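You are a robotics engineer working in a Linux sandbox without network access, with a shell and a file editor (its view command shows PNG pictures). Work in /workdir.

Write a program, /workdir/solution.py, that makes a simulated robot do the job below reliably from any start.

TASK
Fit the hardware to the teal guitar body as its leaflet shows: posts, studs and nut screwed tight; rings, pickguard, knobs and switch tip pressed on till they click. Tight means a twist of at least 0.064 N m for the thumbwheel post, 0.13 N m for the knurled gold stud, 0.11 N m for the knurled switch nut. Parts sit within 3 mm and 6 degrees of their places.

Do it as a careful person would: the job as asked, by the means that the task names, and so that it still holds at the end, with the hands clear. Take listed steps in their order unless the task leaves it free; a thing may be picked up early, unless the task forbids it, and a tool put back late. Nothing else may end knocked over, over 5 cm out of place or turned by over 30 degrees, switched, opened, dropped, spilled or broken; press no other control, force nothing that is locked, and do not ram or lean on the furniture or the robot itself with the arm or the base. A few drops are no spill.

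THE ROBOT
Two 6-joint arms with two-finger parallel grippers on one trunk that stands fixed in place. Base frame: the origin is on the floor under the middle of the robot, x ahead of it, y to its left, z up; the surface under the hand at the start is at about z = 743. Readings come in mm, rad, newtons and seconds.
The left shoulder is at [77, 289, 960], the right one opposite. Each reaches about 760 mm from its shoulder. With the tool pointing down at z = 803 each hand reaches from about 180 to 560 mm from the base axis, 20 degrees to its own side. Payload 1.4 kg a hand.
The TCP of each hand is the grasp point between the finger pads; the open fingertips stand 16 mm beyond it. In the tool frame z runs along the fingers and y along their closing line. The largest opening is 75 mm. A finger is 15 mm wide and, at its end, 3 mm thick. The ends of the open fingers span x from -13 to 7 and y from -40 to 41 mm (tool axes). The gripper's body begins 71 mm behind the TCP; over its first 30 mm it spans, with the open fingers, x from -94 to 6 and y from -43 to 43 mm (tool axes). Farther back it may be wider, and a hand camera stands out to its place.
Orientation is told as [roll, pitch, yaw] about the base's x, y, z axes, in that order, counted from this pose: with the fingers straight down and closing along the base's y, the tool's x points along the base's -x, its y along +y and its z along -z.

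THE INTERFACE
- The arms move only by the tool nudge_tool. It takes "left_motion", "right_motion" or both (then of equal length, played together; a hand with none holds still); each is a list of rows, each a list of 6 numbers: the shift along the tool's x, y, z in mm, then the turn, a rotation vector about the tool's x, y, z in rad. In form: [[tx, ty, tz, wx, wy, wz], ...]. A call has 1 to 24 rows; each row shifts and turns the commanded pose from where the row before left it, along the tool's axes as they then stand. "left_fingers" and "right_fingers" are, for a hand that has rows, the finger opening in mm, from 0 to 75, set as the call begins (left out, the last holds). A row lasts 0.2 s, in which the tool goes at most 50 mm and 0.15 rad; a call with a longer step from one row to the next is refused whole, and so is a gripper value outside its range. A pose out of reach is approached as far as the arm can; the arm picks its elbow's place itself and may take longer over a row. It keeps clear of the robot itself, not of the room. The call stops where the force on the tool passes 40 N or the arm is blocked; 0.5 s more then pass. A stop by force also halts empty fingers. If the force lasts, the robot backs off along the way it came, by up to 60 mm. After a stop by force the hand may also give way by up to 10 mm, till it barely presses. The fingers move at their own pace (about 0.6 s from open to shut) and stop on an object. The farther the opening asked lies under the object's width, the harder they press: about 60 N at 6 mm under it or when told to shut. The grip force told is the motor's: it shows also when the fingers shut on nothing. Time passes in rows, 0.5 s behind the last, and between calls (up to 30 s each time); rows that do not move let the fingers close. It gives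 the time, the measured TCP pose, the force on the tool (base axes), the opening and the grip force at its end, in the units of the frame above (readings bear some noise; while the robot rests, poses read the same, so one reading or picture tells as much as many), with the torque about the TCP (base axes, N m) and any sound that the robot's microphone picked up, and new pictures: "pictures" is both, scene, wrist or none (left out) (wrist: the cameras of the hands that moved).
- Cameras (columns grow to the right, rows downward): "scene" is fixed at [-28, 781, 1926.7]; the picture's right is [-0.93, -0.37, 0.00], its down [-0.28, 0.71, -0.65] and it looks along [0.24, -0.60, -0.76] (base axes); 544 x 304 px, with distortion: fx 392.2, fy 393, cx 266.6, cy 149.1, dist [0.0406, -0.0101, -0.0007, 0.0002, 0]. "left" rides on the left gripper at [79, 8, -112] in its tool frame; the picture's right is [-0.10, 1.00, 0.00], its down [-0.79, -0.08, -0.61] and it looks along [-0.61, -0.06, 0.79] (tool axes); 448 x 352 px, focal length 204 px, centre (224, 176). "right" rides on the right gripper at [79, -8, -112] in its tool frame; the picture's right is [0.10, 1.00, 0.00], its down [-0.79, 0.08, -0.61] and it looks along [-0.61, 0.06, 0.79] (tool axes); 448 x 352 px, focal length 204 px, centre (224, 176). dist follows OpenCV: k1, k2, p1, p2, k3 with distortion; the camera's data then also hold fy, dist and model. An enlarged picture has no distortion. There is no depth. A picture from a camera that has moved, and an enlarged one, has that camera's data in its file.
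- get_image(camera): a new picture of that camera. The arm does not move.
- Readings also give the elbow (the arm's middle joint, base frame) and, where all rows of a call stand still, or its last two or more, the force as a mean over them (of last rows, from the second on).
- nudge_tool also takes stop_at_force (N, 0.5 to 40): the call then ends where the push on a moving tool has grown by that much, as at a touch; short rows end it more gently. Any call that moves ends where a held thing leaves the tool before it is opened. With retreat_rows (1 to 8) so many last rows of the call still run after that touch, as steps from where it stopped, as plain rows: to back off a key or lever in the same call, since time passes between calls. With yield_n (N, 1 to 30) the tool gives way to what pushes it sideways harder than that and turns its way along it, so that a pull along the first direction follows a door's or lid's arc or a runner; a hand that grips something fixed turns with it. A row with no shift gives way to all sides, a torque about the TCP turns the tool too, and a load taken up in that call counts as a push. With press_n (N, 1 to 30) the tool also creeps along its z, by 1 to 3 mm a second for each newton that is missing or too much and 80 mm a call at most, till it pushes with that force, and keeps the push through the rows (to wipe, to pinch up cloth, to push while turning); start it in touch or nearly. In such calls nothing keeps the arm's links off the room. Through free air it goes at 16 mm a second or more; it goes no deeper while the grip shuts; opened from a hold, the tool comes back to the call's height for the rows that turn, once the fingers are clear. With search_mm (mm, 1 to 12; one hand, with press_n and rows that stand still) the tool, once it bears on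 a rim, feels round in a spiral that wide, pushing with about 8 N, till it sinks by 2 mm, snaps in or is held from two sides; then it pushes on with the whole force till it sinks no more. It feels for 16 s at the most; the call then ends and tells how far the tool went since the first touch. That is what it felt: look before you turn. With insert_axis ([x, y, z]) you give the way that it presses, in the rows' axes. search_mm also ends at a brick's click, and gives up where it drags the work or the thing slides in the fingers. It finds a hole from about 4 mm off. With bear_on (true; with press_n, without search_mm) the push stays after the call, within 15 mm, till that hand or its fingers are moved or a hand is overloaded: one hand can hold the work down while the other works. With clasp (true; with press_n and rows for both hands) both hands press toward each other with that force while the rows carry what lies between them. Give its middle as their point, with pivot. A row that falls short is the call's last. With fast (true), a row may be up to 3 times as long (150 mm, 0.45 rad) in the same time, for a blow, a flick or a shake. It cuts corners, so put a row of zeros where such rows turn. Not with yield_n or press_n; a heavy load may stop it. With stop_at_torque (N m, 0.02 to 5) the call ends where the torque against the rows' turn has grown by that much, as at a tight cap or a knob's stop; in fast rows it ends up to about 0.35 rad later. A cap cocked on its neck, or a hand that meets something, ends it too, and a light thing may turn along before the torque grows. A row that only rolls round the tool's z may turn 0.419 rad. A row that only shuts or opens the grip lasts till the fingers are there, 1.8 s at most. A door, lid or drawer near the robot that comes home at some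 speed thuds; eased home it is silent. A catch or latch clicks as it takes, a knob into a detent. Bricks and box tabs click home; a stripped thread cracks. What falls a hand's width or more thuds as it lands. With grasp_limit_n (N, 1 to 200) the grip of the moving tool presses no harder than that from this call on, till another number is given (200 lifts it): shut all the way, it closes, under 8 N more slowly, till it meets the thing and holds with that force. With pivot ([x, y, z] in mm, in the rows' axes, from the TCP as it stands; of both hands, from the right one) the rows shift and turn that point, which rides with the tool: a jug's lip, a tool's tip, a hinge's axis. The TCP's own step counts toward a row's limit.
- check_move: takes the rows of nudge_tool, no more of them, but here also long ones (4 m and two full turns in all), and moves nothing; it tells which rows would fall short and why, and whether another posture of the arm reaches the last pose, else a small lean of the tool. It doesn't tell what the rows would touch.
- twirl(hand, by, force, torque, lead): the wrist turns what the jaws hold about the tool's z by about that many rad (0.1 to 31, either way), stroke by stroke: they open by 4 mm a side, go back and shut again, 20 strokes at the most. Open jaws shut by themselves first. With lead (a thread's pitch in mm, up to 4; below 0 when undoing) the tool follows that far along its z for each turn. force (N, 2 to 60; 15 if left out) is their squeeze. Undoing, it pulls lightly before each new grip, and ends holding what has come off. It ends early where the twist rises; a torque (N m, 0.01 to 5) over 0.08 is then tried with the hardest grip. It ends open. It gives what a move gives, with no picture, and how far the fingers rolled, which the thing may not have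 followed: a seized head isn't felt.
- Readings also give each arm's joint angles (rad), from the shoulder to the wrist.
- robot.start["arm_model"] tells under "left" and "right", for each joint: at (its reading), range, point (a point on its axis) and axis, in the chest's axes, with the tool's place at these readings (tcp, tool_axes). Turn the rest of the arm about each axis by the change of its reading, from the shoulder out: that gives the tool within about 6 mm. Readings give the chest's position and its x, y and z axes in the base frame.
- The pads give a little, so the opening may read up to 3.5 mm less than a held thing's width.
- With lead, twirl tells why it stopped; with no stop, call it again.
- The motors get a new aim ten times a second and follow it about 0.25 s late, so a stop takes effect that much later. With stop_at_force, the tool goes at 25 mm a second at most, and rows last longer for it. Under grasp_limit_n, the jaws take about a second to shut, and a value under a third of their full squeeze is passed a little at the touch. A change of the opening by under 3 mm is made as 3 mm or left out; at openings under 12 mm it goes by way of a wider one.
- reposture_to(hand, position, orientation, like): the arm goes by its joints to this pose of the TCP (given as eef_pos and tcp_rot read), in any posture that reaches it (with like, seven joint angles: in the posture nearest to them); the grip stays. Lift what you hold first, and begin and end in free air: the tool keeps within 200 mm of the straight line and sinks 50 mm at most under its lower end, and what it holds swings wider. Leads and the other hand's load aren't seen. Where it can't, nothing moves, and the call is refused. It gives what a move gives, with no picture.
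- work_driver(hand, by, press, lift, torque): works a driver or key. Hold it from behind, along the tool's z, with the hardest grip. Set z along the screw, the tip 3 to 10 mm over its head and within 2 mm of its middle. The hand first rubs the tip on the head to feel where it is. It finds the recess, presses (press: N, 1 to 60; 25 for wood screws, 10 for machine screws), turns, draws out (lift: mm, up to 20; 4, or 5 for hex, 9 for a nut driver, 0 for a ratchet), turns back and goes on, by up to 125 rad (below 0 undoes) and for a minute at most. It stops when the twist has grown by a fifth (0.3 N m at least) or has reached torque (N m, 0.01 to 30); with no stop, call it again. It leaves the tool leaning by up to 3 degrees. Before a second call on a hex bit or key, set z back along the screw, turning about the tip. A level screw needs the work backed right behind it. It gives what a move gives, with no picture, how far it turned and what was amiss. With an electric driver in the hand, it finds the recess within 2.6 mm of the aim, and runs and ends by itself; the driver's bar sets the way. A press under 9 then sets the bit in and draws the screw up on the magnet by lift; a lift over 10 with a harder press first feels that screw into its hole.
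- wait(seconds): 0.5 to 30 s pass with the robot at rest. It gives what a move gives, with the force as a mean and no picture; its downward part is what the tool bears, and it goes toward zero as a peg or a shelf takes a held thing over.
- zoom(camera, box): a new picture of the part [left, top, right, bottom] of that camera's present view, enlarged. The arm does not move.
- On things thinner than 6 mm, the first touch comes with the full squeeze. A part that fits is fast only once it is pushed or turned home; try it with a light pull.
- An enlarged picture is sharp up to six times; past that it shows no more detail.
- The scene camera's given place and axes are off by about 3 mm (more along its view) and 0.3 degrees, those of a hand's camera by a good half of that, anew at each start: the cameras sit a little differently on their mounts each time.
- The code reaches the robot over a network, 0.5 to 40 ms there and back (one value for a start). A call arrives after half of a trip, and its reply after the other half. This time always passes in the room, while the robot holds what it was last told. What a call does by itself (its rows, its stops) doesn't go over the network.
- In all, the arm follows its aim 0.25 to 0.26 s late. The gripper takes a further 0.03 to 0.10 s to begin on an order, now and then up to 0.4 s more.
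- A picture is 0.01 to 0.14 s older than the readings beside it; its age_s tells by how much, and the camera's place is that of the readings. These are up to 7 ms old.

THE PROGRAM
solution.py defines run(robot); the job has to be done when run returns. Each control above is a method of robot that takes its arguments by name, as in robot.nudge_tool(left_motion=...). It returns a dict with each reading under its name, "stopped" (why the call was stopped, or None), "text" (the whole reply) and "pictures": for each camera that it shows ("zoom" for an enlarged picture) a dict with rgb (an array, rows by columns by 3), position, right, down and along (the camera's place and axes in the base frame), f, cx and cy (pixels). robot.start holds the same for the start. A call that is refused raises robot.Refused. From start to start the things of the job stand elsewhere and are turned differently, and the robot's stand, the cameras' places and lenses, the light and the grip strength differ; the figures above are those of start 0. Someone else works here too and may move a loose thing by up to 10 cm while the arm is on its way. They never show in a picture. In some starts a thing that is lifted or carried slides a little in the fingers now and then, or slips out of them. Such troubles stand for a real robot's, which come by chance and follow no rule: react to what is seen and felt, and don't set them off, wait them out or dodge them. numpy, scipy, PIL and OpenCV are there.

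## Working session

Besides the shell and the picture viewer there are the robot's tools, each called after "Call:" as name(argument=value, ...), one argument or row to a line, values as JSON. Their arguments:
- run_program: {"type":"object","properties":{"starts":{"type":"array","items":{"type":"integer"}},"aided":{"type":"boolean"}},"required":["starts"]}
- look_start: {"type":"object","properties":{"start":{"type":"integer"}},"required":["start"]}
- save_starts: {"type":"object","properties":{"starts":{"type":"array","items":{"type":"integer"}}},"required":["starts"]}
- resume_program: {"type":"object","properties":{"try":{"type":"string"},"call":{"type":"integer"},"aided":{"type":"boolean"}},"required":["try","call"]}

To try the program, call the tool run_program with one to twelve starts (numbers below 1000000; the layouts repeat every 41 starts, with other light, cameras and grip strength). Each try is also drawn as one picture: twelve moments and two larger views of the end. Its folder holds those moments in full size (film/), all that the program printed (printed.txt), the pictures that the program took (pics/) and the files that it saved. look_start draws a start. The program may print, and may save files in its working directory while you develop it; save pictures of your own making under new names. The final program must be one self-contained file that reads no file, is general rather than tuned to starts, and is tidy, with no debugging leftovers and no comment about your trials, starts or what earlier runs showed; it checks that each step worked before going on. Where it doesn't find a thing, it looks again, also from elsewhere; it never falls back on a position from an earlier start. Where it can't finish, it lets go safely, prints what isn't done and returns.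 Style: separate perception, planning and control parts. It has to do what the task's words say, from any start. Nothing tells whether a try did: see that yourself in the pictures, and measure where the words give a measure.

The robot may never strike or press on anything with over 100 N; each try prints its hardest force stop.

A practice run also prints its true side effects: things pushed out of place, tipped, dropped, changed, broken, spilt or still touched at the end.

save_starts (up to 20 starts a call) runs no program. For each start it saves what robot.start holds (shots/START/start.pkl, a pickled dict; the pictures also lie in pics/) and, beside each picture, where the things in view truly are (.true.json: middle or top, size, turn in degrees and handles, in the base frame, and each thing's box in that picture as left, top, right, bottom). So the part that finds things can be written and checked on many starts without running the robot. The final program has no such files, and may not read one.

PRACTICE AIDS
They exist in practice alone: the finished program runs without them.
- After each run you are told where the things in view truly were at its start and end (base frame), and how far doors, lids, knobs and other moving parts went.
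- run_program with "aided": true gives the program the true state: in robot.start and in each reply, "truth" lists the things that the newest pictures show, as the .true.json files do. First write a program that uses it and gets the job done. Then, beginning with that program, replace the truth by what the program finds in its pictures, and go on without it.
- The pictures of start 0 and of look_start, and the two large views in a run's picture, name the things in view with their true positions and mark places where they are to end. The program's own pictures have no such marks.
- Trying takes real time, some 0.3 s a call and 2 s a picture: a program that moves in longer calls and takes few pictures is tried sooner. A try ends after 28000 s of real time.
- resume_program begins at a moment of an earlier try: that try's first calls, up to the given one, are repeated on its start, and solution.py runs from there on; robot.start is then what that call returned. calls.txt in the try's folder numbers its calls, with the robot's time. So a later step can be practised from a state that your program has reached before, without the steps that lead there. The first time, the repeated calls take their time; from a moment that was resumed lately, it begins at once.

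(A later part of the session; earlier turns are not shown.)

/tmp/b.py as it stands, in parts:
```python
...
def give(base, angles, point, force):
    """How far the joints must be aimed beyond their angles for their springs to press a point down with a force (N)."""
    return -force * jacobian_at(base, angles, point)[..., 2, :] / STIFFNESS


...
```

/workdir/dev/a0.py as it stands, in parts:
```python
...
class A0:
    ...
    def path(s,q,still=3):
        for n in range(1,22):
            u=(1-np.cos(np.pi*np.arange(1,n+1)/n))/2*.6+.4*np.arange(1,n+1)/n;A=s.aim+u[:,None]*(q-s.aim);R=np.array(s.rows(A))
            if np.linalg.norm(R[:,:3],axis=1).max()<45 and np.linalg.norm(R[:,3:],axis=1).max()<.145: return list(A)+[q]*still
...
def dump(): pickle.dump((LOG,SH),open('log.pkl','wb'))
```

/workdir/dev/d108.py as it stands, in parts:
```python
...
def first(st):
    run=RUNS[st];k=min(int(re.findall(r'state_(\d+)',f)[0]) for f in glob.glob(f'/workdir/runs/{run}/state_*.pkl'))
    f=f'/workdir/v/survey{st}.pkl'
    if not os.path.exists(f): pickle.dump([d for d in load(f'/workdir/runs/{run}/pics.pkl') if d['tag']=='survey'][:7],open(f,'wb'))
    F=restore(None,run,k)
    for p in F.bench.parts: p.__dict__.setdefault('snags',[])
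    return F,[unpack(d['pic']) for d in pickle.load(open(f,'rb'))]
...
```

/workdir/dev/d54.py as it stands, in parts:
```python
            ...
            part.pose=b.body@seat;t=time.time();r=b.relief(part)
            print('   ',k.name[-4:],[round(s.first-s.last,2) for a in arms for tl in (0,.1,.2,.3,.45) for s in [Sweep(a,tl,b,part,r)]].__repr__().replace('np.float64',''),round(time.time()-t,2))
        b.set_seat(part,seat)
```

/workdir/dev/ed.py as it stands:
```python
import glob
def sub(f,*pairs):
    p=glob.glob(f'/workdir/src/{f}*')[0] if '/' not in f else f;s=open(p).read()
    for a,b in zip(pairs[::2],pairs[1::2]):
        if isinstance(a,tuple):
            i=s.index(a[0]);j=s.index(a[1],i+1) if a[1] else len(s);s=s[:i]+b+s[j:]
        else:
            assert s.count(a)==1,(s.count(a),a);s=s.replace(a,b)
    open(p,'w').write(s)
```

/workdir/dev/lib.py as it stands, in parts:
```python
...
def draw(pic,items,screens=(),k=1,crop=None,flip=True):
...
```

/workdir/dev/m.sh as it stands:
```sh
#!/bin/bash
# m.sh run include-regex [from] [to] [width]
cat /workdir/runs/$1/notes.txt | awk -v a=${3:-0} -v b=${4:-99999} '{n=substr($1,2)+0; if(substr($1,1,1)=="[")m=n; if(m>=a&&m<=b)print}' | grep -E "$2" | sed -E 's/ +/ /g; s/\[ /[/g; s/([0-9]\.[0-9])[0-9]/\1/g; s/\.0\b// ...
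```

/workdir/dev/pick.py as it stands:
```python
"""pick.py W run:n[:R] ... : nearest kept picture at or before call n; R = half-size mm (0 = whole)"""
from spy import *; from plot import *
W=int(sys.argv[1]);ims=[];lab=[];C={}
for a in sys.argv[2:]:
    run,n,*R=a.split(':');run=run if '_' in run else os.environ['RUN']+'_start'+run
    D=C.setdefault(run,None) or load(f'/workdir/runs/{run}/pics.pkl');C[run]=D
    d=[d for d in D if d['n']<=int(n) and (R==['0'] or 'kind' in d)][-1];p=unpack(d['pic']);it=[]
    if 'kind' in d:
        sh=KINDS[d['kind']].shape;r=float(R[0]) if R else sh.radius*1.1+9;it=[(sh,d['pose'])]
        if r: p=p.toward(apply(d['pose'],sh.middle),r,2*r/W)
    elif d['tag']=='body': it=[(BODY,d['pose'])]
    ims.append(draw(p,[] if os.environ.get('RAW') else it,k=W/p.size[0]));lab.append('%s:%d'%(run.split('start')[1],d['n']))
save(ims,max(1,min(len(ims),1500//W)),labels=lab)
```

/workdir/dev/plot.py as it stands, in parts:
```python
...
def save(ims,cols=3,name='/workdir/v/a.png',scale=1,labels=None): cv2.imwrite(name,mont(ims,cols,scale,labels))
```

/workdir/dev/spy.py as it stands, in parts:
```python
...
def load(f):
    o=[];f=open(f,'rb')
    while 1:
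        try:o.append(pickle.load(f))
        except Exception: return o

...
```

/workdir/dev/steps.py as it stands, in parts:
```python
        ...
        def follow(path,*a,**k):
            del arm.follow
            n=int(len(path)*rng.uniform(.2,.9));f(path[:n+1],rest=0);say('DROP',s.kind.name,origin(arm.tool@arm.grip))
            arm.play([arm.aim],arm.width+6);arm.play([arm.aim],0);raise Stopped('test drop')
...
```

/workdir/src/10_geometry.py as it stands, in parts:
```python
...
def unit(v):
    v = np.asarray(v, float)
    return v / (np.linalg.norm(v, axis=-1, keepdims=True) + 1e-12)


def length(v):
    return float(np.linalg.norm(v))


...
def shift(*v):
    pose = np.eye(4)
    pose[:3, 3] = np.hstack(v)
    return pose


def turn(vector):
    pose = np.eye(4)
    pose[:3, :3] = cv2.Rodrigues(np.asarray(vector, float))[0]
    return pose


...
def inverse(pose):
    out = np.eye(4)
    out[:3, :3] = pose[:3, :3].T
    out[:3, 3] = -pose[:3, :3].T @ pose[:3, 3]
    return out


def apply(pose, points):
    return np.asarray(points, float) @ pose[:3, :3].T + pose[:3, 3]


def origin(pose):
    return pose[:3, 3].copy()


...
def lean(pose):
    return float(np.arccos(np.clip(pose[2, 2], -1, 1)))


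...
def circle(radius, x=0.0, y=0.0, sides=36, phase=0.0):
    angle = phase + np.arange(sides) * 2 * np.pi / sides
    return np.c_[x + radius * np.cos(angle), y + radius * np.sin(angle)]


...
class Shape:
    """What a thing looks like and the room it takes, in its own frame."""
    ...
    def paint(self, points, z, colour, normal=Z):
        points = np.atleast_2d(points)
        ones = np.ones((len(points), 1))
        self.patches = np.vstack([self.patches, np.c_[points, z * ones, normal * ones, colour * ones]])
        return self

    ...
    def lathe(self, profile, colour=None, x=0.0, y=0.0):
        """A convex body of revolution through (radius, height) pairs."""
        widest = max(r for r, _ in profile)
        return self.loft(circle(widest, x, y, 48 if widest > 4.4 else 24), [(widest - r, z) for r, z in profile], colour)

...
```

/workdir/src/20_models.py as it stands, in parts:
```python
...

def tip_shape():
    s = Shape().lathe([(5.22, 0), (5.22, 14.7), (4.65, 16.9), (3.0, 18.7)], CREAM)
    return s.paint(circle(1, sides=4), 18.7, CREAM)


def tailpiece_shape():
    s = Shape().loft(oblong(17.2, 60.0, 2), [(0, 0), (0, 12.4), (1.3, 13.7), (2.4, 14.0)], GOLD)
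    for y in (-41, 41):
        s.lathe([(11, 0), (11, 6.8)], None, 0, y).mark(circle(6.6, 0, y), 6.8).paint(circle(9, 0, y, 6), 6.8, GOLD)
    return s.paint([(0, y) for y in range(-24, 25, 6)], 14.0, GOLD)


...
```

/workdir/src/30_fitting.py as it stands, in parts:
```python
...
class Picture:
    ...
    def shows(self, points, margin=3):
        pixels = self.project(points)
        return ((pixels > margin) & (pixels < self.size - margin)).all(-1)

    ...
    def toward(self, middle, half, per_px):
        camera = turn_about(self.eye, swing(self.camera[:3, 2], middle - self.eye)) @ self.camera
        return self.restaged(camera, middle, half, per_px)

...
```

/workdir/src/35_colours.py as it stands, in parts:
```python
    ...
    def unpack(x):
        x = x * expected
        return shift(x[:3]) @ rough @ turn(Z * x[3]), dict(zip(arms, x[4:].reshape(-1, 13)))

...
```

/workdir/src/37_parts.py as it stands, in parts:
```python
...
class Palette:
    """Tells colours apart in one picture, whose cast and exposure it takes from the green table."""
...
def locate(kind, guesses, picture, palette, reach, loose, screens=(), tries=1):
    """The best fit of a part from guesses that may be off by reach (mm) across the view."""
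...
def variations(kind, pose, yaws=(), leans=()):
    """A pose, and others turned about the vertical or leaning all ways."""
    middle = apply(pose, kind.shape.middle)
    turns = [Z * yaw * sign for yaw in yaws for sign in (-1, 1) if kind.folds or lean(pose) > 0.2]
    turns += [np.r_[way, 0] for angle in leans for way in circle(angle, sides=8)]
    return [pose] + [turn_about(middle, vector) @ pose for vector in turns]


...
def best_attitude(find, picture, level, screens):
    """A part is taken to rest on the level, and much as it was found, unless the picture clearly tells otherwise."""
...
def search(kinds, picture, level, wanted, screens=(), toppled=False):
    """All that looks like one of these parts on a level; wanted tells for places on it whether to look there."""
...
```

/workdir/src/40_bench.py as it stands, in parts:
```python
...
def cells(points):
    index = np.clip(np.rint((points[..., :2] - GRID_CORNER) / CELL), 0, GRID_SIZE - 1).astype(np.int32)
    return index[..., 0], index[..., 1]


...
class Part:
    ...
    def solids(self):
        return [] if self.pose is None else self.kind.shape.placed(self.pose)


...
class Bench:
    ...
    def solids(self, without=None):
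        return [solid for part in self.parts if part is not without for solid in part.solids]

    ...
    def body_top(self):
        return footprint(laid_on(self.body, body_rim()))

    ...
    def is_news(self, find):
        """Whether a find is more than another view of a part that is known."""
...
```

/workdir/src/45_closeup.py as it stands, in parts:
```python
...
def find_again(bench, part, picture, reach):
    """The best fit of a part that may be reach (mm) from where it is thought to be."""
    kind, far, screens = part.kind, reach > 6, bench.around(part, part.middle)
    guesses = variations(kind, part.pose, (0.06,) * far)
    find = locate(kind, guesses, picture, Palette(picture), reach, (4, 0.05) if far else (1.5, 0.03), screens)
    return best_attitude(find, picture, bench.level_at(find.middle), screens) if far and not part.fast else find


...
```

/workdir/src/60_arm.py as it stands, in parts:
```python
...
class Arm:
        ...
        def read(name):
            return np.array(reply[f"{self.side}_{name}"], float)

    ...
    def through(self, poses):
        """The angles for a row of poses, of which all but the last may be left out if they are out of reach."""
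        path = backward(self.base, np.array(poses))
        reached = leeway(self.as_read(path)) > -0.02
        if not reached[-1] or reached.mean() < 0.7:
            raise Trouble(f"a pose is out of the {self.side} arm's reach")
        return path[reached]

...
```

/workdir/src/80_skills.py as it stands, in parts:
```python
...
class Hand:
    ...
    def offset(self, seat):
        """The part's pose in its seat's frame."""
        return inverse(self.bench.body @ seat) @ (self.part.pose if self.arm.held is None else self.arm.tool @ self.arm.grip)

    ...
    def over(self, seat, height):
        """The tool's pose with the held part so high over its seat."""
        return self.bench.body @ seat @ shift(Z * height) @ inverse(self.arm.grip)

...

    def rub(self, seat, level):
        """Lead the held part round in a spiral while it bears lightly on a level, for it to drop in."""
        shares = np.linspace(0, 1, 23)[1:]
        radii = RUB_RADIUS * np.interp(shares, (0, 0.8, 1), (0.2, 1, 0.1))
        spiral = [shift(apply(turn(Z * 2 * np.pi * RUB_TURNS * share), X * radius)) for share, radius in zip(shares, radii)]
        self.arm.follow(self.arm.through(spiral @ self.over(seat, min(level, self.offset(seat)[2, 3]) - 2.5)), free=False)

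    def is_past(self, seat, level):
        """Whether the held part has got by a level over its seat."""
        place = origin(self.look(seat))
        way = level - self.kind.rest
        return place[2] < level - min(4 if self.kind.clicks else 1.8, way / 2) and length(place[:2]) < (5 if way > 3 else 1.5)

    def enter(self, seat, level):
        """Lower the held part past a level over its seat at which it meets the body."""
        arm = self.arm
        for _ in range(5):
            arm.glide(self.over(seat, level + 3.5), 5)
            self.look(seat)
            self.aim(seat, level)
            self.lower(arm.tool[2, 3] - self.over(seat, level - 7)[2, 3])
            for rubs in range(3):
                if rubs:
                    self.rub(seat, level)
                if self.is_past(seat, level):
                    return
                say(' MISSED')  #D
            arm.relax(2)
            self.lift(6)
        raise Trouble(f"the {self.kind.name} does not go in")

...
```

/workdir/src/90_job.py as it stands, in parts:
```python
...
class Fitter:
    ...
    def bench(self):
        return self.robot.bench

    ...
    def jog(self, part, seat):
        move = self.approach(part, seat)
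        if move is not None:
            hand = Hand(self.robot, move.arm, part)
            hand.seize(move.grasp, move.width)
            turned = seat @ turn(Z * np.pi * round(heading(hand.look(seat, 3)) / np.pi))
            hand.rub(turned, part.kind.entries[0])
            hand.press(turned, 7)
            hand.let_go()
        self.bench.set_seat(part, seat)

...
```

```bash
cd /workdir/dev; cat > d121.py <<'E'
import re,collections
R=collections.defaultdict(list)
for st in (11,15,24,20):
    for l in open(f'/workdir/runs/038_start{st}/notes.txt'):
        m=re.search(r'TRIAL (\(.*\)) (\S+) (\S+) \[(.*)\] (\w+)',l)
        if m: R[m.group(1)].append('%.0f%s'%(float(m.group(3)),'*'*(m.group(5)=='True')))
        elif 'TRIAL' in l: R['direct'].append(str(st))
    for k in R: R[k].append('|')
for k in sorted(R): print(k,' '.join(R[k]))
E
python d121.py; ./m.sh 038_start15 'TRIAL| at |>>' | tail -5;  ./m.sh 038_start13 'BED|sweep|TROU|stopped|pressed|=====' | head -30; ./m.sh 038_start17 'plan|TROU|part s|attit' 170 260 200| head -20
```

```text
(1, 4, 0.2) 6 5 5 5 5 | | 6 6 6 7 6 | 9 9 9 4 9 |
(1.5, 3, 0) 6 5 7 7 7 | | 8 6 6 6 6 | 7 9 9 9 9 |
(1.5, 6, 0) 5 5 5 5 5 | | 11 5 5 5 5 | 9 3 9 9 9 |
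(2.5, 4, 0.2) 5 5 7 5 | | 5 7 6 6 | 6 9 4 6 9 |
(3.5, 3, 0) 6 5 6 7 | | 6 6 6 7 | 10 9 7 9 9 |
(3.5, 6, 0) 5 4 5 5 | | 6 5 6 5 5 | 9 9 10 9 9 |
direct 11 11 11 | | 24 24 | |
[128 117s] ===== 2 tailpiece
[165 178s] pressed 4 [0.5 0.4 4.9] [] [0.1 0.2 -0.1 0.1 -0.1 0]
[171 182s] ===== 3 gold stud
[204 211s] pressed 4 [-0.5 0.9 6] [] [1 -0.3 5.1 -0.1 0.2 -0.7]
[238 246s] pressed 4 [1.2 -0.8 7.1] [] [0.4 0.7 5.8 0 0.1 0]
[248 253s] sweep left 5 0 0 4.1
[294 322s] sweep left 0 0 2 0.9
[398 463s] >> nudge_tool {'stopped': 'stopped in row 9 (left hand): the torque grew by the amount asked; the commanded pose is now the measured one', 
[398 463s] stopped -0.4 0.4 -0.5
[401 467s] >> nudge_tool {'stopped': 'stopped in row 3 (left hand): the torque grew by the amount asked; the commanded pose is now the measured one', 
[401 467s] stopped 0.4 0.4 -0.5
[411 473s] ===== 4 gold stud
[416 478s] sweep left 5 0 0 4.1
[458 545s] sweep left 0 0.2 -3 0.9
[575 695s] >> nudge_tool {'stopped': 'stopped in row 3 (left hand): the torque grew by the amount asked; the commanded pose is now the measured one', 
[575 695s] stopped 0.3 0.4 -0.4
[584 700s] BED
[646 780s] pressed 7 [0 0.2 9] [] [-0.6 1.2 -0.3 0.3 0.1 -0.2]
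[654 787s] sweep left 0 0 2 0.9
[682 825s] >> nudge_tool {'stopped': 'stopped in row 3 (left hand): the torque grew by the amount asked; the commanded pose is now the measured one', 
[682 825s] stopped 0.4 0.4 -0.5
[696 836s] sweep left 0 0.2 -3 0.9
[719 869s] >> nudge_tool {'stopped': 'stopped in row 8 (left hand): the torque grew by the amount asked; the commanded pose is now the measured one', 
[719 869s] stopped -0.3 0.4 -0.4
[722 872s] >> nudge_tool {'stopped': 'stopped in row 3 (left hand): the torque grew by the amount asked; the commanded pose is now the measured one', 
[722 872s] stopped 0.3 0.4 -0.4
[179 190s] part sup 0.8 hue 1 merit 0.8 moved [0. 0 0.1] lean 0 z 789.4
[179 190s] plan switch plate n 88 total 9.5 pick 1 put 4.1 right w 34 tilt 0.3 1 side -0 0 lean 0.6 0 from [580.9 -449.7 747.1] to 87 [512. -312. 782.4] mins [inf 0.7]
[182 201s] attitude [(0.6, 0.4, -14), (0, 0.4, -17)]
[182 201s] part sup 0.4 hue 0.7 merit 0.4 moved [5.5 2 -0] lean 0 z 746.7
[182 201s] TROUBLE the switch plate is not where it was [('fit_part', 117), ('set_in', 92), ('fetch', 173), ('approach', 198), ('approach', 56), ('sight', 43), ('sight_part', 29), ('adopt', 18)]
[190 214s] attitude [(0.6, 0.3, -17), (0, 0.4, -13)]
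[190 214s] part sup 0.4 hue 0.8 merit 0.4 moved [6.1 2 -1.5] lean 0 z 745.2
[201 217s] plan switch plate n 87 total 7.1 pick 0.8 put 2 right w 34 tilt 0.3 0.7 side -0 0 lean 0.3 0 from [585.3 -449 745.6] to 37 [482. -478. 739.9] mins [inf 0.8]
[204 226s] attitude [(0.3, 0.9, 68), (0, 0.4, -19)]
[204 226s] part sup 0.9 hue 1 merit 0.9 moved [-0 1.1 0.5] lean 0.3 z 746.1
[204 226s] plan switch plate n 87 total 7.1 pick 0.9 put 2 right w 34 tilt 0.3 0.7 side -0 0 lean 0.3 0 from [585.2 -447.8 746.1] to 37 [482. -478. 739.9] mins [inf 0.9]
[207 232s] part sup 0.9 hue 1 merit 0.9 moved [0.3 0.3 0] lean 0.3 z 746.2
[211 235s] part sup 0.8 hue 1 merit 0.8 moved [-0.8 0.2 -0.9] lean 0.3 z 745.3
[213 236s] part sup 0.8 hue 1 merit 0.8 moved [-0.1 0 -0.1] lean 0.3 z 745.1
[224 250s] attitude [(0, 0.9, 70), (0, 0.9, 70)]
[224 250s] part sup 0.9 hue 1 merit 0.9 moved [-0.1 -0.6 -1.4] lean 0 z 739.3
[224 250s] plan switch plate n 1 total 0 pick 0 put 0 right w 34 tilt 0 -0 side -0 -0 lean 0 0 from [479.4 -478.6 739.3] to 0 [513.8 -281.1 784.2] mins [inf 0.]
[227 256s] attitude [(0, 0.8, 55), (0, 0.8, 54)]
[227 256s] part sup 0.8 hue 1 merit 0.8 moved [0.2 0 0.8] lean 0 z 740.1
[227 256s] plan switch plate n 1 total 0 pick 0 put 0 right w 34 tilt 0 -0 side -0 -0 lean 0 0 from [479.7 -478.5 740.1] to 0 [513.8 -281.1 784.2] mins [inf 0.]
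```

```bash
cd /workdir/dev; tail -n 22 ../runs/038_start15/notes.txt | grep -v settle | cut -c1-220; ./m.sh 038_start15 'plan' 0 999 220; ./m.sh 038_start20 'plan' 0 999 220;  ./m.sh 038_start20 'TRIAL| at ' 0 330 110 | grep -B2 TRIAL | head -36
```

```text
[153 179s] plan switch tip n 1 total 0.7 pick 0.0 put 0.7 right w 10.5 tilt 0.0 -0.0 side -0.0 -0.0 lean 0.0 0.0 from [298.63  77.79 788.03] to 0 [ 503.86 -193.29  801.29] mins [0. 0.]
[155 181s]   part sup 0.84 hue 0.74 merit 0.81 moved [-0.29  0.56 -0.51] lean 0.03 z 787.52
[155 181s]  take 20.7 [-0.1  -0.29 -3.85] [ 1.1  2.2 -0.3]
[159 184s]   part sup 0.35 hue 1.0 merit 0.35 moved [ 2.36 -3.96 -2.25] lean 0.02 z 785.26
[159 184s] Traceback (most recent call last):
  File "solution.py", line 6, in run
  File "solution.py", line 16, in work
  File "/workdir/dev/steps.py", line 42, in tip_test
  File "/workdir/src/90_job.py", line 178, in fetch
  File "/workdir/src/80_skills.py", line 99, in take
  File "/workdir/src/80_skills.py", line 89, in seize
  File "/workdir/src/80_skills.py", line 69, in straddle
  File "/workdir/src/80_skills.py", line 43, in sight
  File "/workdir/src/45_closeup.py", line 29, in sight_part
  File "/workdir/src/45_closeup.py", line 18, in adopt
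lib.Lost: the switch tip is not where it was

[159 184s] real 444 cpu 91 {'zoom': (79, 38), 'reposture_to': (30, 18), 'nudge_tool': (42, 100), 'get_image': (8, 6)}
[126 111s] plan switch tip n 92 total 5.1 pick 0 put 0 left w 10.5 tilt 0 -0 side -0 0 lean 0 0 from [256.1 255.6 740.1] to 72 [302. 72. 785.2] mins [0. 1.7]
[131 147s] plan switch tip n 92 total 5.1 pick 0 put 0 left w 10.5 tilt 0 -0 side -0 0 lean 0 0 from [257.4 253.8 739.8] to 72 [302. 72. 785.2] mins [0. 1.6]
[148 168s] plan switch tip n 1 total 0.7 pick 0 put 0.7 right w 10.5 tilt -0 -0 side -0 -0 lean 0 0 from [296.6 76.4 786.6] to 0 [503.8 -193.2 801.2] mins [0. 0.]
[153 179s] plan switch tip n 1 total 0.7 pick 0 put 0.7 right w 10.5 tilt 0 -0 side -0 -0 lean 0 0 from [298.6 77.7 788] to 0 [503.8 -193.2 801.2] mins [0. 0.]
[128 116s] plan switch tip n 75 total 5.3 pick 0 put 0 left w 10.5 tilt -0 -0 side -0 0 lean 0 0 from [398 268.6 740.3] to 65 [398. 64. 785.1] mins [0. 3.1]
[133 153s] plan switch tip n 75 total 5.3 pick 0 put 0 left w 10.5 tilt 0 -0 side 0 0 lean 0 0 from [397.7 269.7 739.5] to 65 [398. 64. 785.1] mins [0. 3.1]
[151 174s] plan switch tip n 1 total 0.8 pick 0 put 0.7 right w 10.5 tilt -0 0 side 0 0 lean 0 0 from [393.4 67.9 785.1] to 0 [559.5 -244.4 801.1] mins [0. 0]
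[157 187s] plan switch tip n 1 total 0.9 pick 0.1 put 0.7 right w 10.5 tilt 0 0 side -0 0 lean 0 0 from [394.2 68.9 789.1] to 0 [559.5 -244.4 801.1] mins [0. 0]
[181 211s] at [0.2 0.3 9 0.2 0.1 -1.2] F [-4.9 -0.4 0.8] open 9
[185 217s] at [-1.5 0.6 7.4 0.3 0.5 0] F [-3.2 0.1 0. ] open 9
[185 217s] TRIAL (1.5, 3, 0) 9 7.4 [-0.9 -1.6 0.9] False
--
[200 226s] at [0.6 0.8 8.8 0.5 -0 1.1] F [4.4 -0.6 3.1] open 9
[204 233s] at [0.6 0.8 8.7 0 0.1 -0] F [-0.9 0. -0.6] open 9
[204 233s] TRIAL (1.5, 6, 0) 8.8 8.7 [2.7 0.3 5.5] False
--
[220 242s] at [0.3 -0.4 8.8 0.6 -0.3 -3.2] F [-5.5 0. 0.2] open 9
[224 249s] at [1.3 0.9 8.8 0.1 -0.2 -0] F [2.6 0.3 0.1] open 9
[224 249s] TRIAL (1, 4, 0.2) 8.8 8.8 [-2.7 0.9 3.7] False
--
[246 261s] at [-0 0.3 8.7 0.6 -0.1 -2.1] F [-2.8 -0.4 1.7] open 9
[250 268s] at [-1.6 0.6 6.3 0.2 0.4 -0] F [4.9 0.5 1.5] open 9
[250 268s] TRIAL (2.5, 4, 0.2) 8.7 6.3 [-2.9 -0.6 3.1] False
--
[261 273s] at [0.3 0.5 8.9 0 0 3] F [-5.3 -0.4 0.6] open 9
[265 280s] at [0.9 1.7 9.5 0.4 -0 0] F [1.4 0.3 -0.2] open 9
[265 280s] TRIAL (3.5, 3, 0) 8.9 9.5 [0.5 -0.2 1.6] False
--
[276 286s] at [0.5 1.5 8.9 0.1 0.2 2.6] F [0.1 -0.6 4.2] open 9
[280 292s] at [0.9 2 8.9 0.3 0.1 0.2] F [0.5 -1. 0.2] open 9
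[280 292s] TRIAL (3.5, 6, 0) 8.9 8.9 [3.3 -0.9 5.3] False
--
[294 299s] at [0.4 0.6 8.8 0.6 0 -1.3] F [-0.7 -0.9 3.4] open 9
[298 305s] at [1.2 1.5 8.8 0.4 0.3 0.2] F [-4.1 -0.3 -0.5] open 9
[298 305s] TRIAL (1.5, 3, 0) 8.8 8.8 [1. -0.7 1.1] False
--
[314 315s] at [-0.3 0.6 8.3 0 0.3 -0.1] F [-2.4 1. 1.8] open 9
[318 322s] at [-1.5 0.6 3.1 0.3 0.4 -0] F [-1.1 0.5 0.3] open 9
[318 322s] TRIAL (1.5, 6, 0) 8.3 3.1 [2.2 -1.2 3.6] False
```

```bash
cd /workdir/dev; cat > d122.py <<'E'
import glob,re,sys,numpy as np
np.set_printoptions(precision=1,suppress=True)
for f in sorted(glob.glob('/workdir/runs/03[5-9]_start*/notes.txt')):
    s=open(f).read();k=s.rfind('plan switch tip')
    if k<0: continue
    s=s[k:];A=np.array([[float(x) for x in m.split()] for m in re.findall(r' at \[([^\]]*)\] F.*open [89]',s)])
    if not len(A): continue
    g=lambda m:np.median(A[m,:3],0) if m.any() else ''
    print(f.split('/')[3].replace('_start',':'),re.search(r'tilt \S+ (\S+)',s).group(1),'stuck',g((A[:,2]>8.5)&(A[:,2]<10.6)),'in',g((A[:,2]>3)&(A[:,2]<7.6)),'home',g(A[:,2]<2))
E
python d122.py | sed -E 's/ +/ /g'; RUN=038 RAW=1 python pick.py 500 20:204:24 20:250:24 20:194:24; cp ../v/a.png ../v/b.png; RUN=038 python pick.py 500 15:153:24 15:155:24 15:159:24; python -c "
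import cv2,numpy as np
cv2.imwrite('/workdir/v/a.png',np.vstack([cv2.imread('/workdir/v/b.png'),cv2.imread('/workdir/v/a.png')]))"
```

```text
035:10 -0.01 stuck [0.9 0.4 8.9] in [1.1 0.4 6.2] home [ 1. 0.3 -1.4]
035:11 -0.0 stuck [-0.8 -0.1 9.7] in [ 0.4 -1.2 6.6] home [ 0.4 -1.2 -1.7]
035:12 0.01 stuck [-0.7 -1.1 9.1] in [ 1.6 -0.7 5.4] home [ 1.5 -0.8 -2.4]
035:13 -0.0 stuck [-0.8 -0.3 9.4] in [ 1.1 -0.9 6.6] home [ 1.1 -1. -1.9]
035:15 0.01 stuck [-0.3 -0.2 9.6] in [-0.8 1.2 7. ] home [-0.7 1.2 -1.8]
035:16 0.0 stuck in [-0.8 1.1 6.5] home [-0.7 1.1 -1.8]
035:17 0.01 stuck [-0.4 -0.2 9.2] in [-1.6 0.8 5.4] home [-1.7 0.8 -2.6]
035:18 0.01 stuck [ 0.7 -0.3 9.1] in [ 1.1 -0.9 6.3] home [ 1.1 -0.9 -2. ]
035:19 0.01 stuck [-0.2 0.2 9.1] in [-1.2 1. 6.9] home [-1.2 1.1 -2. ]
035:2 -0.07 stuck [ 0.6 -0.4 9. ] in [ 1. -0.1 5.9] home [ 1. -0.1 -1.4]
036:10 -0.0 stuck in [-0.9 -0.5 6. ] home [-0.9 -0.6 -1.6]
036:8 -0.0 stuck [-0.8 0.5 9. ] in [-0.9 0.5 6.5] home [-0.9 0.5 -1.3]
037:20 -0.0 stuck [-0.5 -0. 9.4] in [ 0.1 -1.4 6.4] home [ 0.1 -1.4 -1.9]
037:21 0.01 stuck [-0.2 0. 9.3] in [ 1.7 -0.8 7. ] home [ 1.9 -0.8 -2.7]
037:24 -0.0 stuck [-0. -0.3 9.9] in [ 0.4 -1.1 7. ] home [ 0.4 -1.1 -1.5]
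037:25 -0.08 stuck [0.3 0.6 9.2] in [0.8 0.1 5.9] home [ 0.7 0.1 -1.1]
037:26 -0.01 stuck [-0.6 0.5 9.5] in [-0.7 0.6 6.2] home [-0.7 0.6 -0.9]
037:27 0.01 stuck [ 0.3 -0.6 9.1] in [ 1.1 -1. 6.1] home [ 1.2 -1. -2. ]
037:28 -0.0 stuck [ 0.4 -0.7 8.8] in [ 1.4 -0.2 6.7] home [ 1.4 -0.2 -2. ]
038:11 -0.0 stuck [-0.4 -0.4 9.4] in [-0.9 -0.3 5.3] home [-0.9 -0.3 -1.1]
038:20 0.0 stuck [0.6 0.4 9.1] in [-1.3 0.6 6. ] home [-1. 0.5 -1.6]
038:24 -0.16 stuck [0.4 0.1 8.8] in [0.4 0. 5.6] home [ 0.4 -0.1 -0.6]
```

View /workdir/v/a.png

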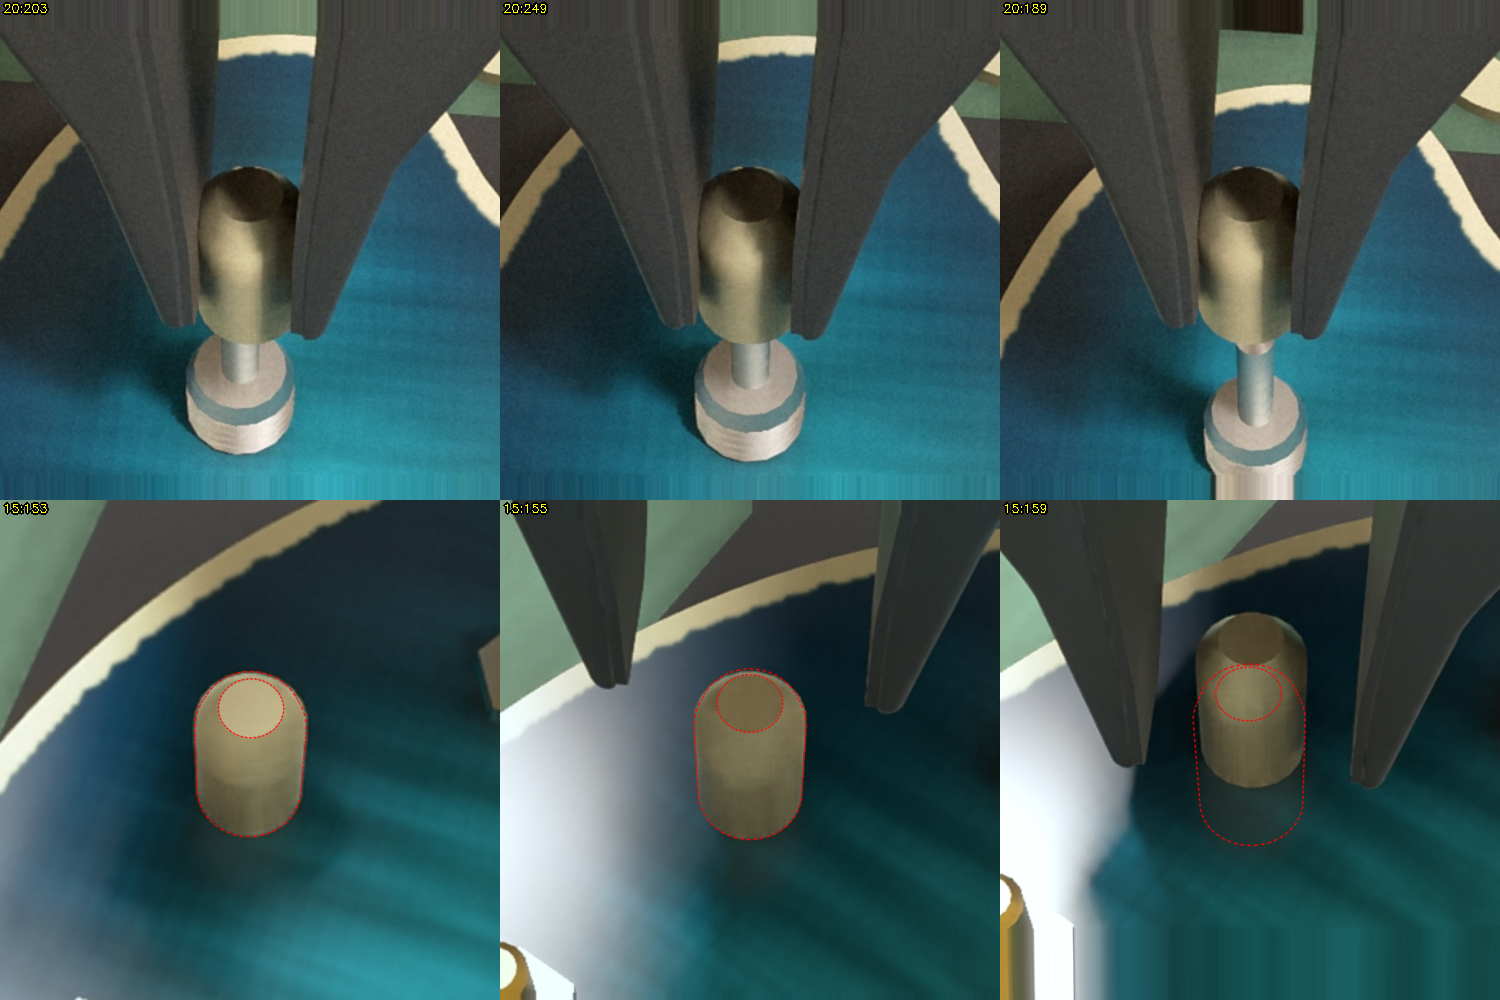

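```bash
cd /workdir/dev; grep -n "def lathe" -A22 ../src/10_geometry.py; RUN=038 python pick.py 500 20:250:11 11:300:11 24:300:11 037_start21:9999:11 037_start27:1900:11 15:131:11
```

```text
194:    def lathe(self, profile, colour=None, x=0.0, y=0.0):
195-        """A convex body of revolution through (radius, height) pairs."""
196-        widest = max(r for r, _ in profile)
197-        return self.loft(circle(widest, x, y, 48 if widest > 4.4 else 24), [(widest - r, z) for r, z in profile], colour)
198-
199-    def add(self, other, pose):
200-        spin = pose[:3, :3].T
201-        e, p = other.edges, other.patches
202-        self.edges = np.vstack([self.edges, np.c_[apply(pose, e[:, :3]), e[:, 3:6] @ spin, e[:, 6:9] @ spin,
203-                                                  e[:, 9:12] @ spin, e[:, 12:]]])
204-        self.patches = np.vstack([self.patches, np.c_[apply(pose, p[:, :3]), p[:, 3:6] @ spin, p[:, 6]]])
205-        self.solids += other.placed(pose)
206-        return self
207-
208-    def placed(self, pose):
209-        return [s.moved(pose) for s in self.solids]
210-
211-    @cached_property
212-    def corners(self):
213-        points = np.vstack([s.corners for s in self.solids])
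214-        return points[ConvexHull(points).vertices]
215-
216-    @cached_property
```

View /workdir/v/a.png

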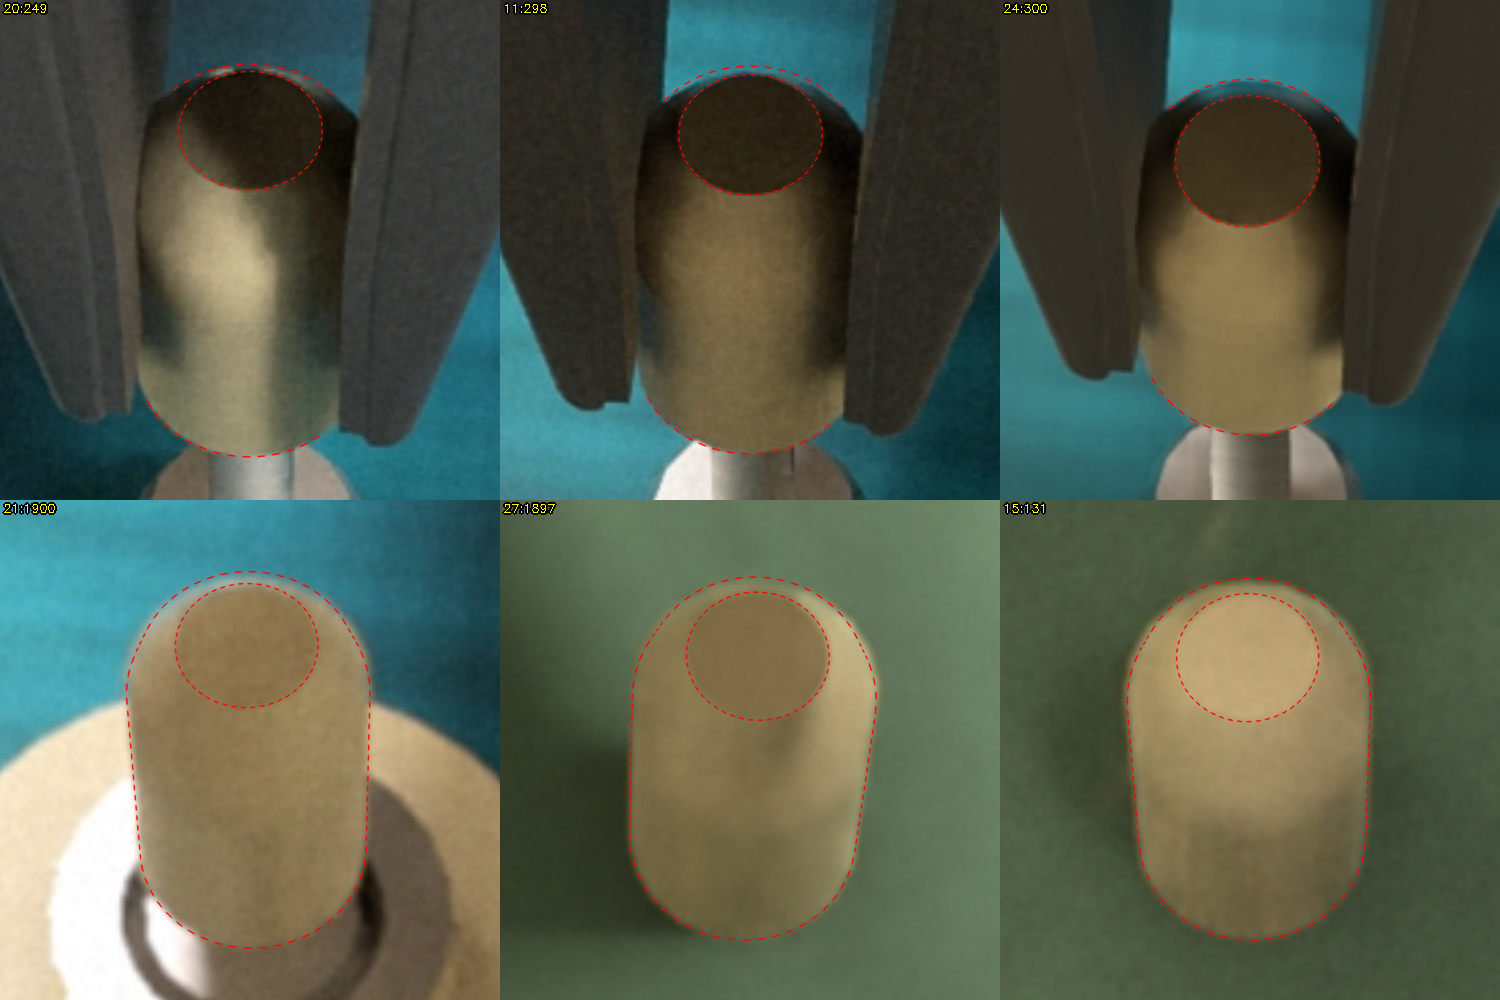

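```bash
cd /workdir/dev; cat > d123.py <<'E'
from d104 import *
f='/workdir/v/tips.pkl'
if not os.path.exists(f):
    S=[]
    for r in sorted(glob.glob('/workdir/runs/03[578]_start*')):
        if 'plan switch tip' not in open(r+'/notes.txt').read(): continue
        D=load(r+'/pics.pkl');o=[]
        for a,b in zip(D,D[1:]):
            if a['tag']=='grip' and a['kind']=='switch tip' and b['tag']=='body':
                H=b['pose']@STEPS[19][1]
                if (inverse(H)@a['pose'])[2,3]<7.5: o.append((a,H))
        S+=o[-1:]
        S+=[(d,None) for d in D if d['tag']=='part' and d['kind']=='switch tip'][:2]
    pickle.dump(S,open(f,'wb'))
S=pickle.load(open(f,'rb'));P=[unpack(a['pic']) for a,_ in S]
for prof in ([(5.22,14.7),(4.65,16.9),(3,18.7)],[(5.22,14.7),(4.45,16.9),(3,18.7)],[(5.22,14.7),(4.3,16.9),(3,18.7)],[(5.22,14.5),(4.4,16.8),(2.95,18.6)],[(5.22,14.5),(4.4,16.8),(2.95,18.5)]):
    sh=Shape().lathe([(5.22,0)]+prof,CREAM);e=[];z=[];su=[]
    for (a,H),p in zip(S,P):
        T=a['pose']
        for k in range(4): s=fit(sh,T,[p],(),(1,.003),(4,3));T=s.pose
        if H is None: z.append(T[2,3]-a['pose'][2,3]);su.append(s.support)
        else: e.append((origin(T)-origin(H))[:2]@unit((origin(T)-p.eye)[:2]))
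    print(prof,'held %.2f sd %.2f'%(np.mean(e),np.std(e)),'free dz %.2f sup %.2f'%(np.median(z),np.mean(su)))
print(np.median([a['pose'][2,3] for a,H in S if H is None]))
E
python d123.py
```

```text
[(5.22, 14.7), (4.65, 16.9), (3, 18.7)] held 1.37 sd 0.55 free dz -0.02 sup 0.83
[(5.22, 14.7), (4.45, 16.9), (3, 18.7)] held 0.99 sd 0.50 free dz 0.74 sup 0.84
[(5.22, 14.7), (4.3, 16.9), (3, 18.7)] held 0.91 sd 0.47 free dz 1.21 sup 0.84
[(5.22, 14.5), (4.4, 16.8), (2.95, 18.6)] held 0.46 sd 0.51 free dz 1.48 sup 0.84
[(5.22, 14.5), (4.4, 16.8), (2.95, 18.5)] held 0.37 sd 0.51 free dz 1.47 sup 0.84
739.6883811451478
```

```bash
cd /workdir/dev; python - <<'E'
s=open('d123.py').read()
i=s.index('for prof in');j=s.index('\n',i)
s=s[:i]+"for prof in ([(5.22,14.7),(4.65,16.9),(3,18.7)],[(5.22,14.7),(4.65,16.9),(2.95,18.6)],[(5.22,14.7),(4.65,16.9),(2.95,18.5)],[(5.22,14.7),(4.65,16.9),(2.9,18.5)],[(5.22,14.7),(4.65,16.9),(2.9,18.4)]):"+s[j:]
s=s.replace("CREAM);e=[]","CREAM);sh.edges=sh.edges[np.abs(sh.edges[:,2]-16.4)>1.8];e=[]")
exec(s)
E
```

```text
[(5.22, 14.7), (4.65, 16.9), (3, 18.7)] held 0.89 sd 0.37 free dz 0.09 sup 0.84
[(5.22, 14.7), (4.65, 16.9), (2.95, 18.6)] held 0.36 sd 0.39 free dz 0.57 sup 0.83
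[(5.22, 14.7), (4.65, 16.9), (2.95, 18.5)] held 0.18 sd 0.36 free dz 0.79 sup 0.83
[(5.22, 14.7), (4.65, 16.9), (2.9, 18.5)] held -0.03 sd 0.41 free dz 1.13 sup 0.82
[(5.22, 14.7), (4.65, 16.9), (2.9, 18.4)] held -0.24 sd 0.38 free dz 1.32 sup 0.82
739.6883811451478
```

```bash
cd /workdir/dev; cat > e1.py <<'E'
from ed import *
sub('20',("def tip_shape","def tailpiece_shape"),'''def tip_shape():
    """Its glossy shoulder mirrors what is behind it, so that its outline there is not to be trusted."""
    s = Shape().lathe([(5.22, 0), (5.22, 14.7), (4.65, 16.9), (2.95, 18.5)], CREAM)
    s.edges = s.edges[(s.edges[:, 2] < 14.6) | (s.edges[:, 2] > 18.2)]
    return s.paint(circle(1, sides=4), 18.5, CREAM)


''')
sub('45',"    return best_attitude(find, picture, bench.level_at","""    if find.merit < 0.7 and not far:
        unmoved = locate(kind, guesses, picture, Palette(picture), 0, (1.5, 0.03), screens)
        find = max(find, unmoved, key=lambda each: each.merit)
    return best_attitude(find, picture, bench.level_at""")
sub('80',("    def rub(","    def is_past"),'''    def rub(self, seat, level, force):
        """Lead the held part round in a spiral while it bears lightly on a level, for it to drop in."""
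        arm, shares = self.arm, np.linspace(0, 1, 23)[1:]
        radii = RUB_RADIUS * np.interp(shares, (0, 0.8, 1), (0.2, 1, 0.1))
        spiral = [shift(apply(turn(Z * 2 * np.pi * RUB_TURNS * share), X * radius)) for share, radius in zip(shares, radii)]
        path = arm.through(spiral @ self.over(seat, min(level, self.offset(seat)[2, 3]) - 2.5))
        arm.follow(path + give(arm.base, arm.angles, origin(arm.tool @ arm.grip), force), free=False)

''',"                    self.rub(seat, level)\n","                    self.rub(seat, level, 2.5 * (rubs - 1))\n")
sub('90',"hand.rub(turned, part.kind.entries[0])","hand.rub(turned, part.kind.entries[0], 2.5)")
E
python e1.py; cat > d124.py <<'E'
from d108 import *
import lib
F,P=first(3);b=F.bench;posts=[p for p in b.parts if p.kind is POST];print([(p.middle,lean(p.pose)) for p in posts])
p=max(posts,key=lambda p:lean(p.pose));m=p.middle;T=p.pose;p.pose=None;ims=[]
for pic in P[:4]:
    if pic.shows(m):
        fs=[f for t in (False,True) for f in search([POST],copy(pic),b.table,lambda at:np.linalg.norm(at-m,axis=-1)<400,b.solids(),t) if length(f.middle-m)<30]
        print([(round(f.merit,2),round(f.support,2),round(float(f.hue),2),round(lean(f.pose),1),b.is_news(f)) for f in fs])
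        ims.append(cv2.resize(draw(pic.toward(m,40,.2),[(POST.shape,f.pose) for f in sorted(fs,key=lambda f:-f.merit)[:1]]),(360,360)))
save(ims,4)
E
python d124.py | sed 's/np.float64//g' | head -c 1500
```

```text
[(array([432.56, 305.77, 755.09]), 0.00872788217208405), (array([437.3 , 369.15, 748.66]), 2.040869348185299)]
[]
[(0.47, 0.53, 0.6, 2.0, True)]
[]
```

View /workdir/v/a.png

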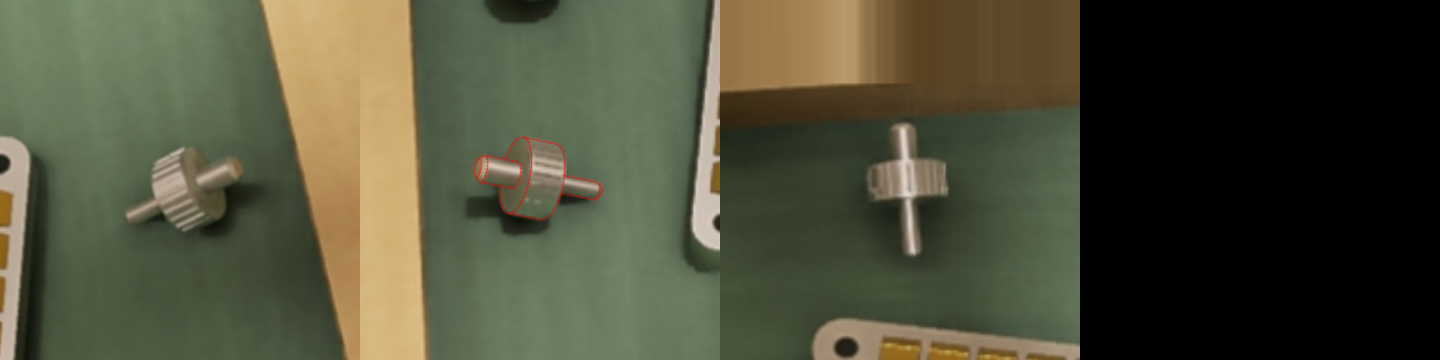

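```bash
cd /workdir/dev; cat > d125.py <<'E'
from d108 import *
import lib
lp=lib.likely_places
for st in (3,5,11,28):
  F,P=first(st);b=F.bench;posts=[p for p in b.parts if p.kind is POST]
  if any(p.pose is None for p in posts): print(st,'none');continue
  p=max(posts,key=lambda p:lean(p.pose));m=p.middle;T=p.pose;p.pose=None
  for pic in P[:4]:
    if pic.shows(m):
        o=[]
        def spy(kind,view,paint,allowed,level,tipped):
            r=lp(kind,view,paint,allowed,level,tipped);k=[(i,round(float(np.arccos(q[:3,2]@T[:3,2])),1),round(length(apply(q,kind.shape.middle)-m))) for i,q in enumerate(r) if length(apply(q,kind.shape.middle)-m)<20];o.append((len(r),k));return r
        lib.likely_places=spy
        fs=search([POST],copy(pic),b.table,lambda at:(~b.body_top()&(GRID[...,0]>150)&(GRID[...,0]<830))[cells(at)],b.solids(),True)
        t=locate(POST,variations(POST,T,(.1,.2)),pic,Palette(pic),10,((6,6,2),.2),b.solids(),3)
        print(st,round(lean(T),2),'true %.2f %.2f %.2f'%(t.merit,t.support,t.hue),'found',['%.2f'%f.merit for f in fs if length(f.middle-m)<20],'false',['%.2f'%f.merit for f in fs if length(f.middle-m)>20 and b.is_news(f)],o)
E
python d125.py | head -c 3500
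```

```text
3 2.04 true 0.50 0.57 0.60 found [] false [] [(8, [(1, 2.0, 10)]), (8, [(0, 2.7, 4)]), (8, [(2, 2.1, 4)]), (8, [(2, 1.0, 6)])]
3 2.04 true 0.48 0.54 0.60 found ['0.47'] false [] [(8, [(3, 2.0, 8)]), (8, [(2, 0.7, 0)]), (8, [(2, 0.4, 0)]), (8, [(2, 1.1, 3)])]
3 2.04 true 0.49 0.55 0.60 found [] false [] [(8, [(1, 2.0, 10)]), (8, [(0, 0.5, 4)]), (8, [(1, 0.0, 6)]), (8, [(1, 1.0, 8)])]
5 0.01 true 0.69 0.69 1.00 found [] false [] [(8, []), (8, []), (8, []), (8, [])]
5 0.01 true 0.79 0.79 1.00 found ['0.79'] false [] [(8, [(0, 0.0, 1)]), (8, [(0, 1.6, 7)]), (8, [(0, 2.1, 7)]), (8, [(0, 1.0, 5)])]
5 0.01 true 0.81 0.81 1.00 found ['0.65'] false [] [(8, [(1, 0.0, 1)]), (8, [(1, 1.6, 8)]), (8, [(1, 2.1, 8)]), (8, [(1, 1.0, 6)])]
11 1.57 true 0.60 0.67 0.60 found ['0.60'] false [] [(8, [(6, 1.6, 8)]), (8, [(1, 0.1, 2)]), (8, [(6, 0.5, 2)]), (8, [(6, 0.6, 1)])]
11 1.57 true 0.60 0.67 0.60 found ['0.59'] false [] [(8, [(0, 1.6, 9)]), (8, [(0, 0.1, 3)]), (8, [(1, 2.7, 4)]), (8, [(1, 2.6, 4)])]
11 1.57 true 0.49 0.55 0.60 found ['0.47'] false [] [(8, [(3, 1.6, 13)]), (8, [(1, 0.1, 5)]), (8, [(3, 0.5, 5)]), (8, [(3, 0.6, 7)])]
11 1.57 true 0.59 0.66 0.60 found ['0.59'] false [] [(8, [(3, 1.6, 9)]), (8, [(1, 0.1, 1)]), (8, [(2, 0.5, 1)]), (8, [(2, 0.6, 2)])]
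28 1.56 true 0.52 0.58 0.60 found ['0.51'] false [] [(8, [(4, 1.6, 8)]), (8, [(0, 0.0, 3)]), (8, [(4, 0.5, 3)]), (8, [(4, 0.6, 3)])]
28 1.56 true 0.56 0.63 0.60 found ['0.55'] false [] [(8, [(0, 1.6, 8)]), (8, [(0, 3.1, 3)]), (8, [(3, 0.5, 1)]), (8, [(3, 0.6, 2)])]
28 1.56 true 0.49 0.55 0.60 found ['0.48'] false [] [(8, [(3, 1.6, 13)]), (8, [(0, 0.0, 6)]), (8, [(1, 0.5, 6)]), (8, [(1, 0.6, 7)])]
28 1.56 true 0.51 0.57 0.60 found ['0.51'] false [] [(8, [(3, 1.6, 12)]), (8, [(0, 0.0, 3)]), (8, [(1, 0.5, 3)]), (8, [(1, 0.6, 5)])]
```

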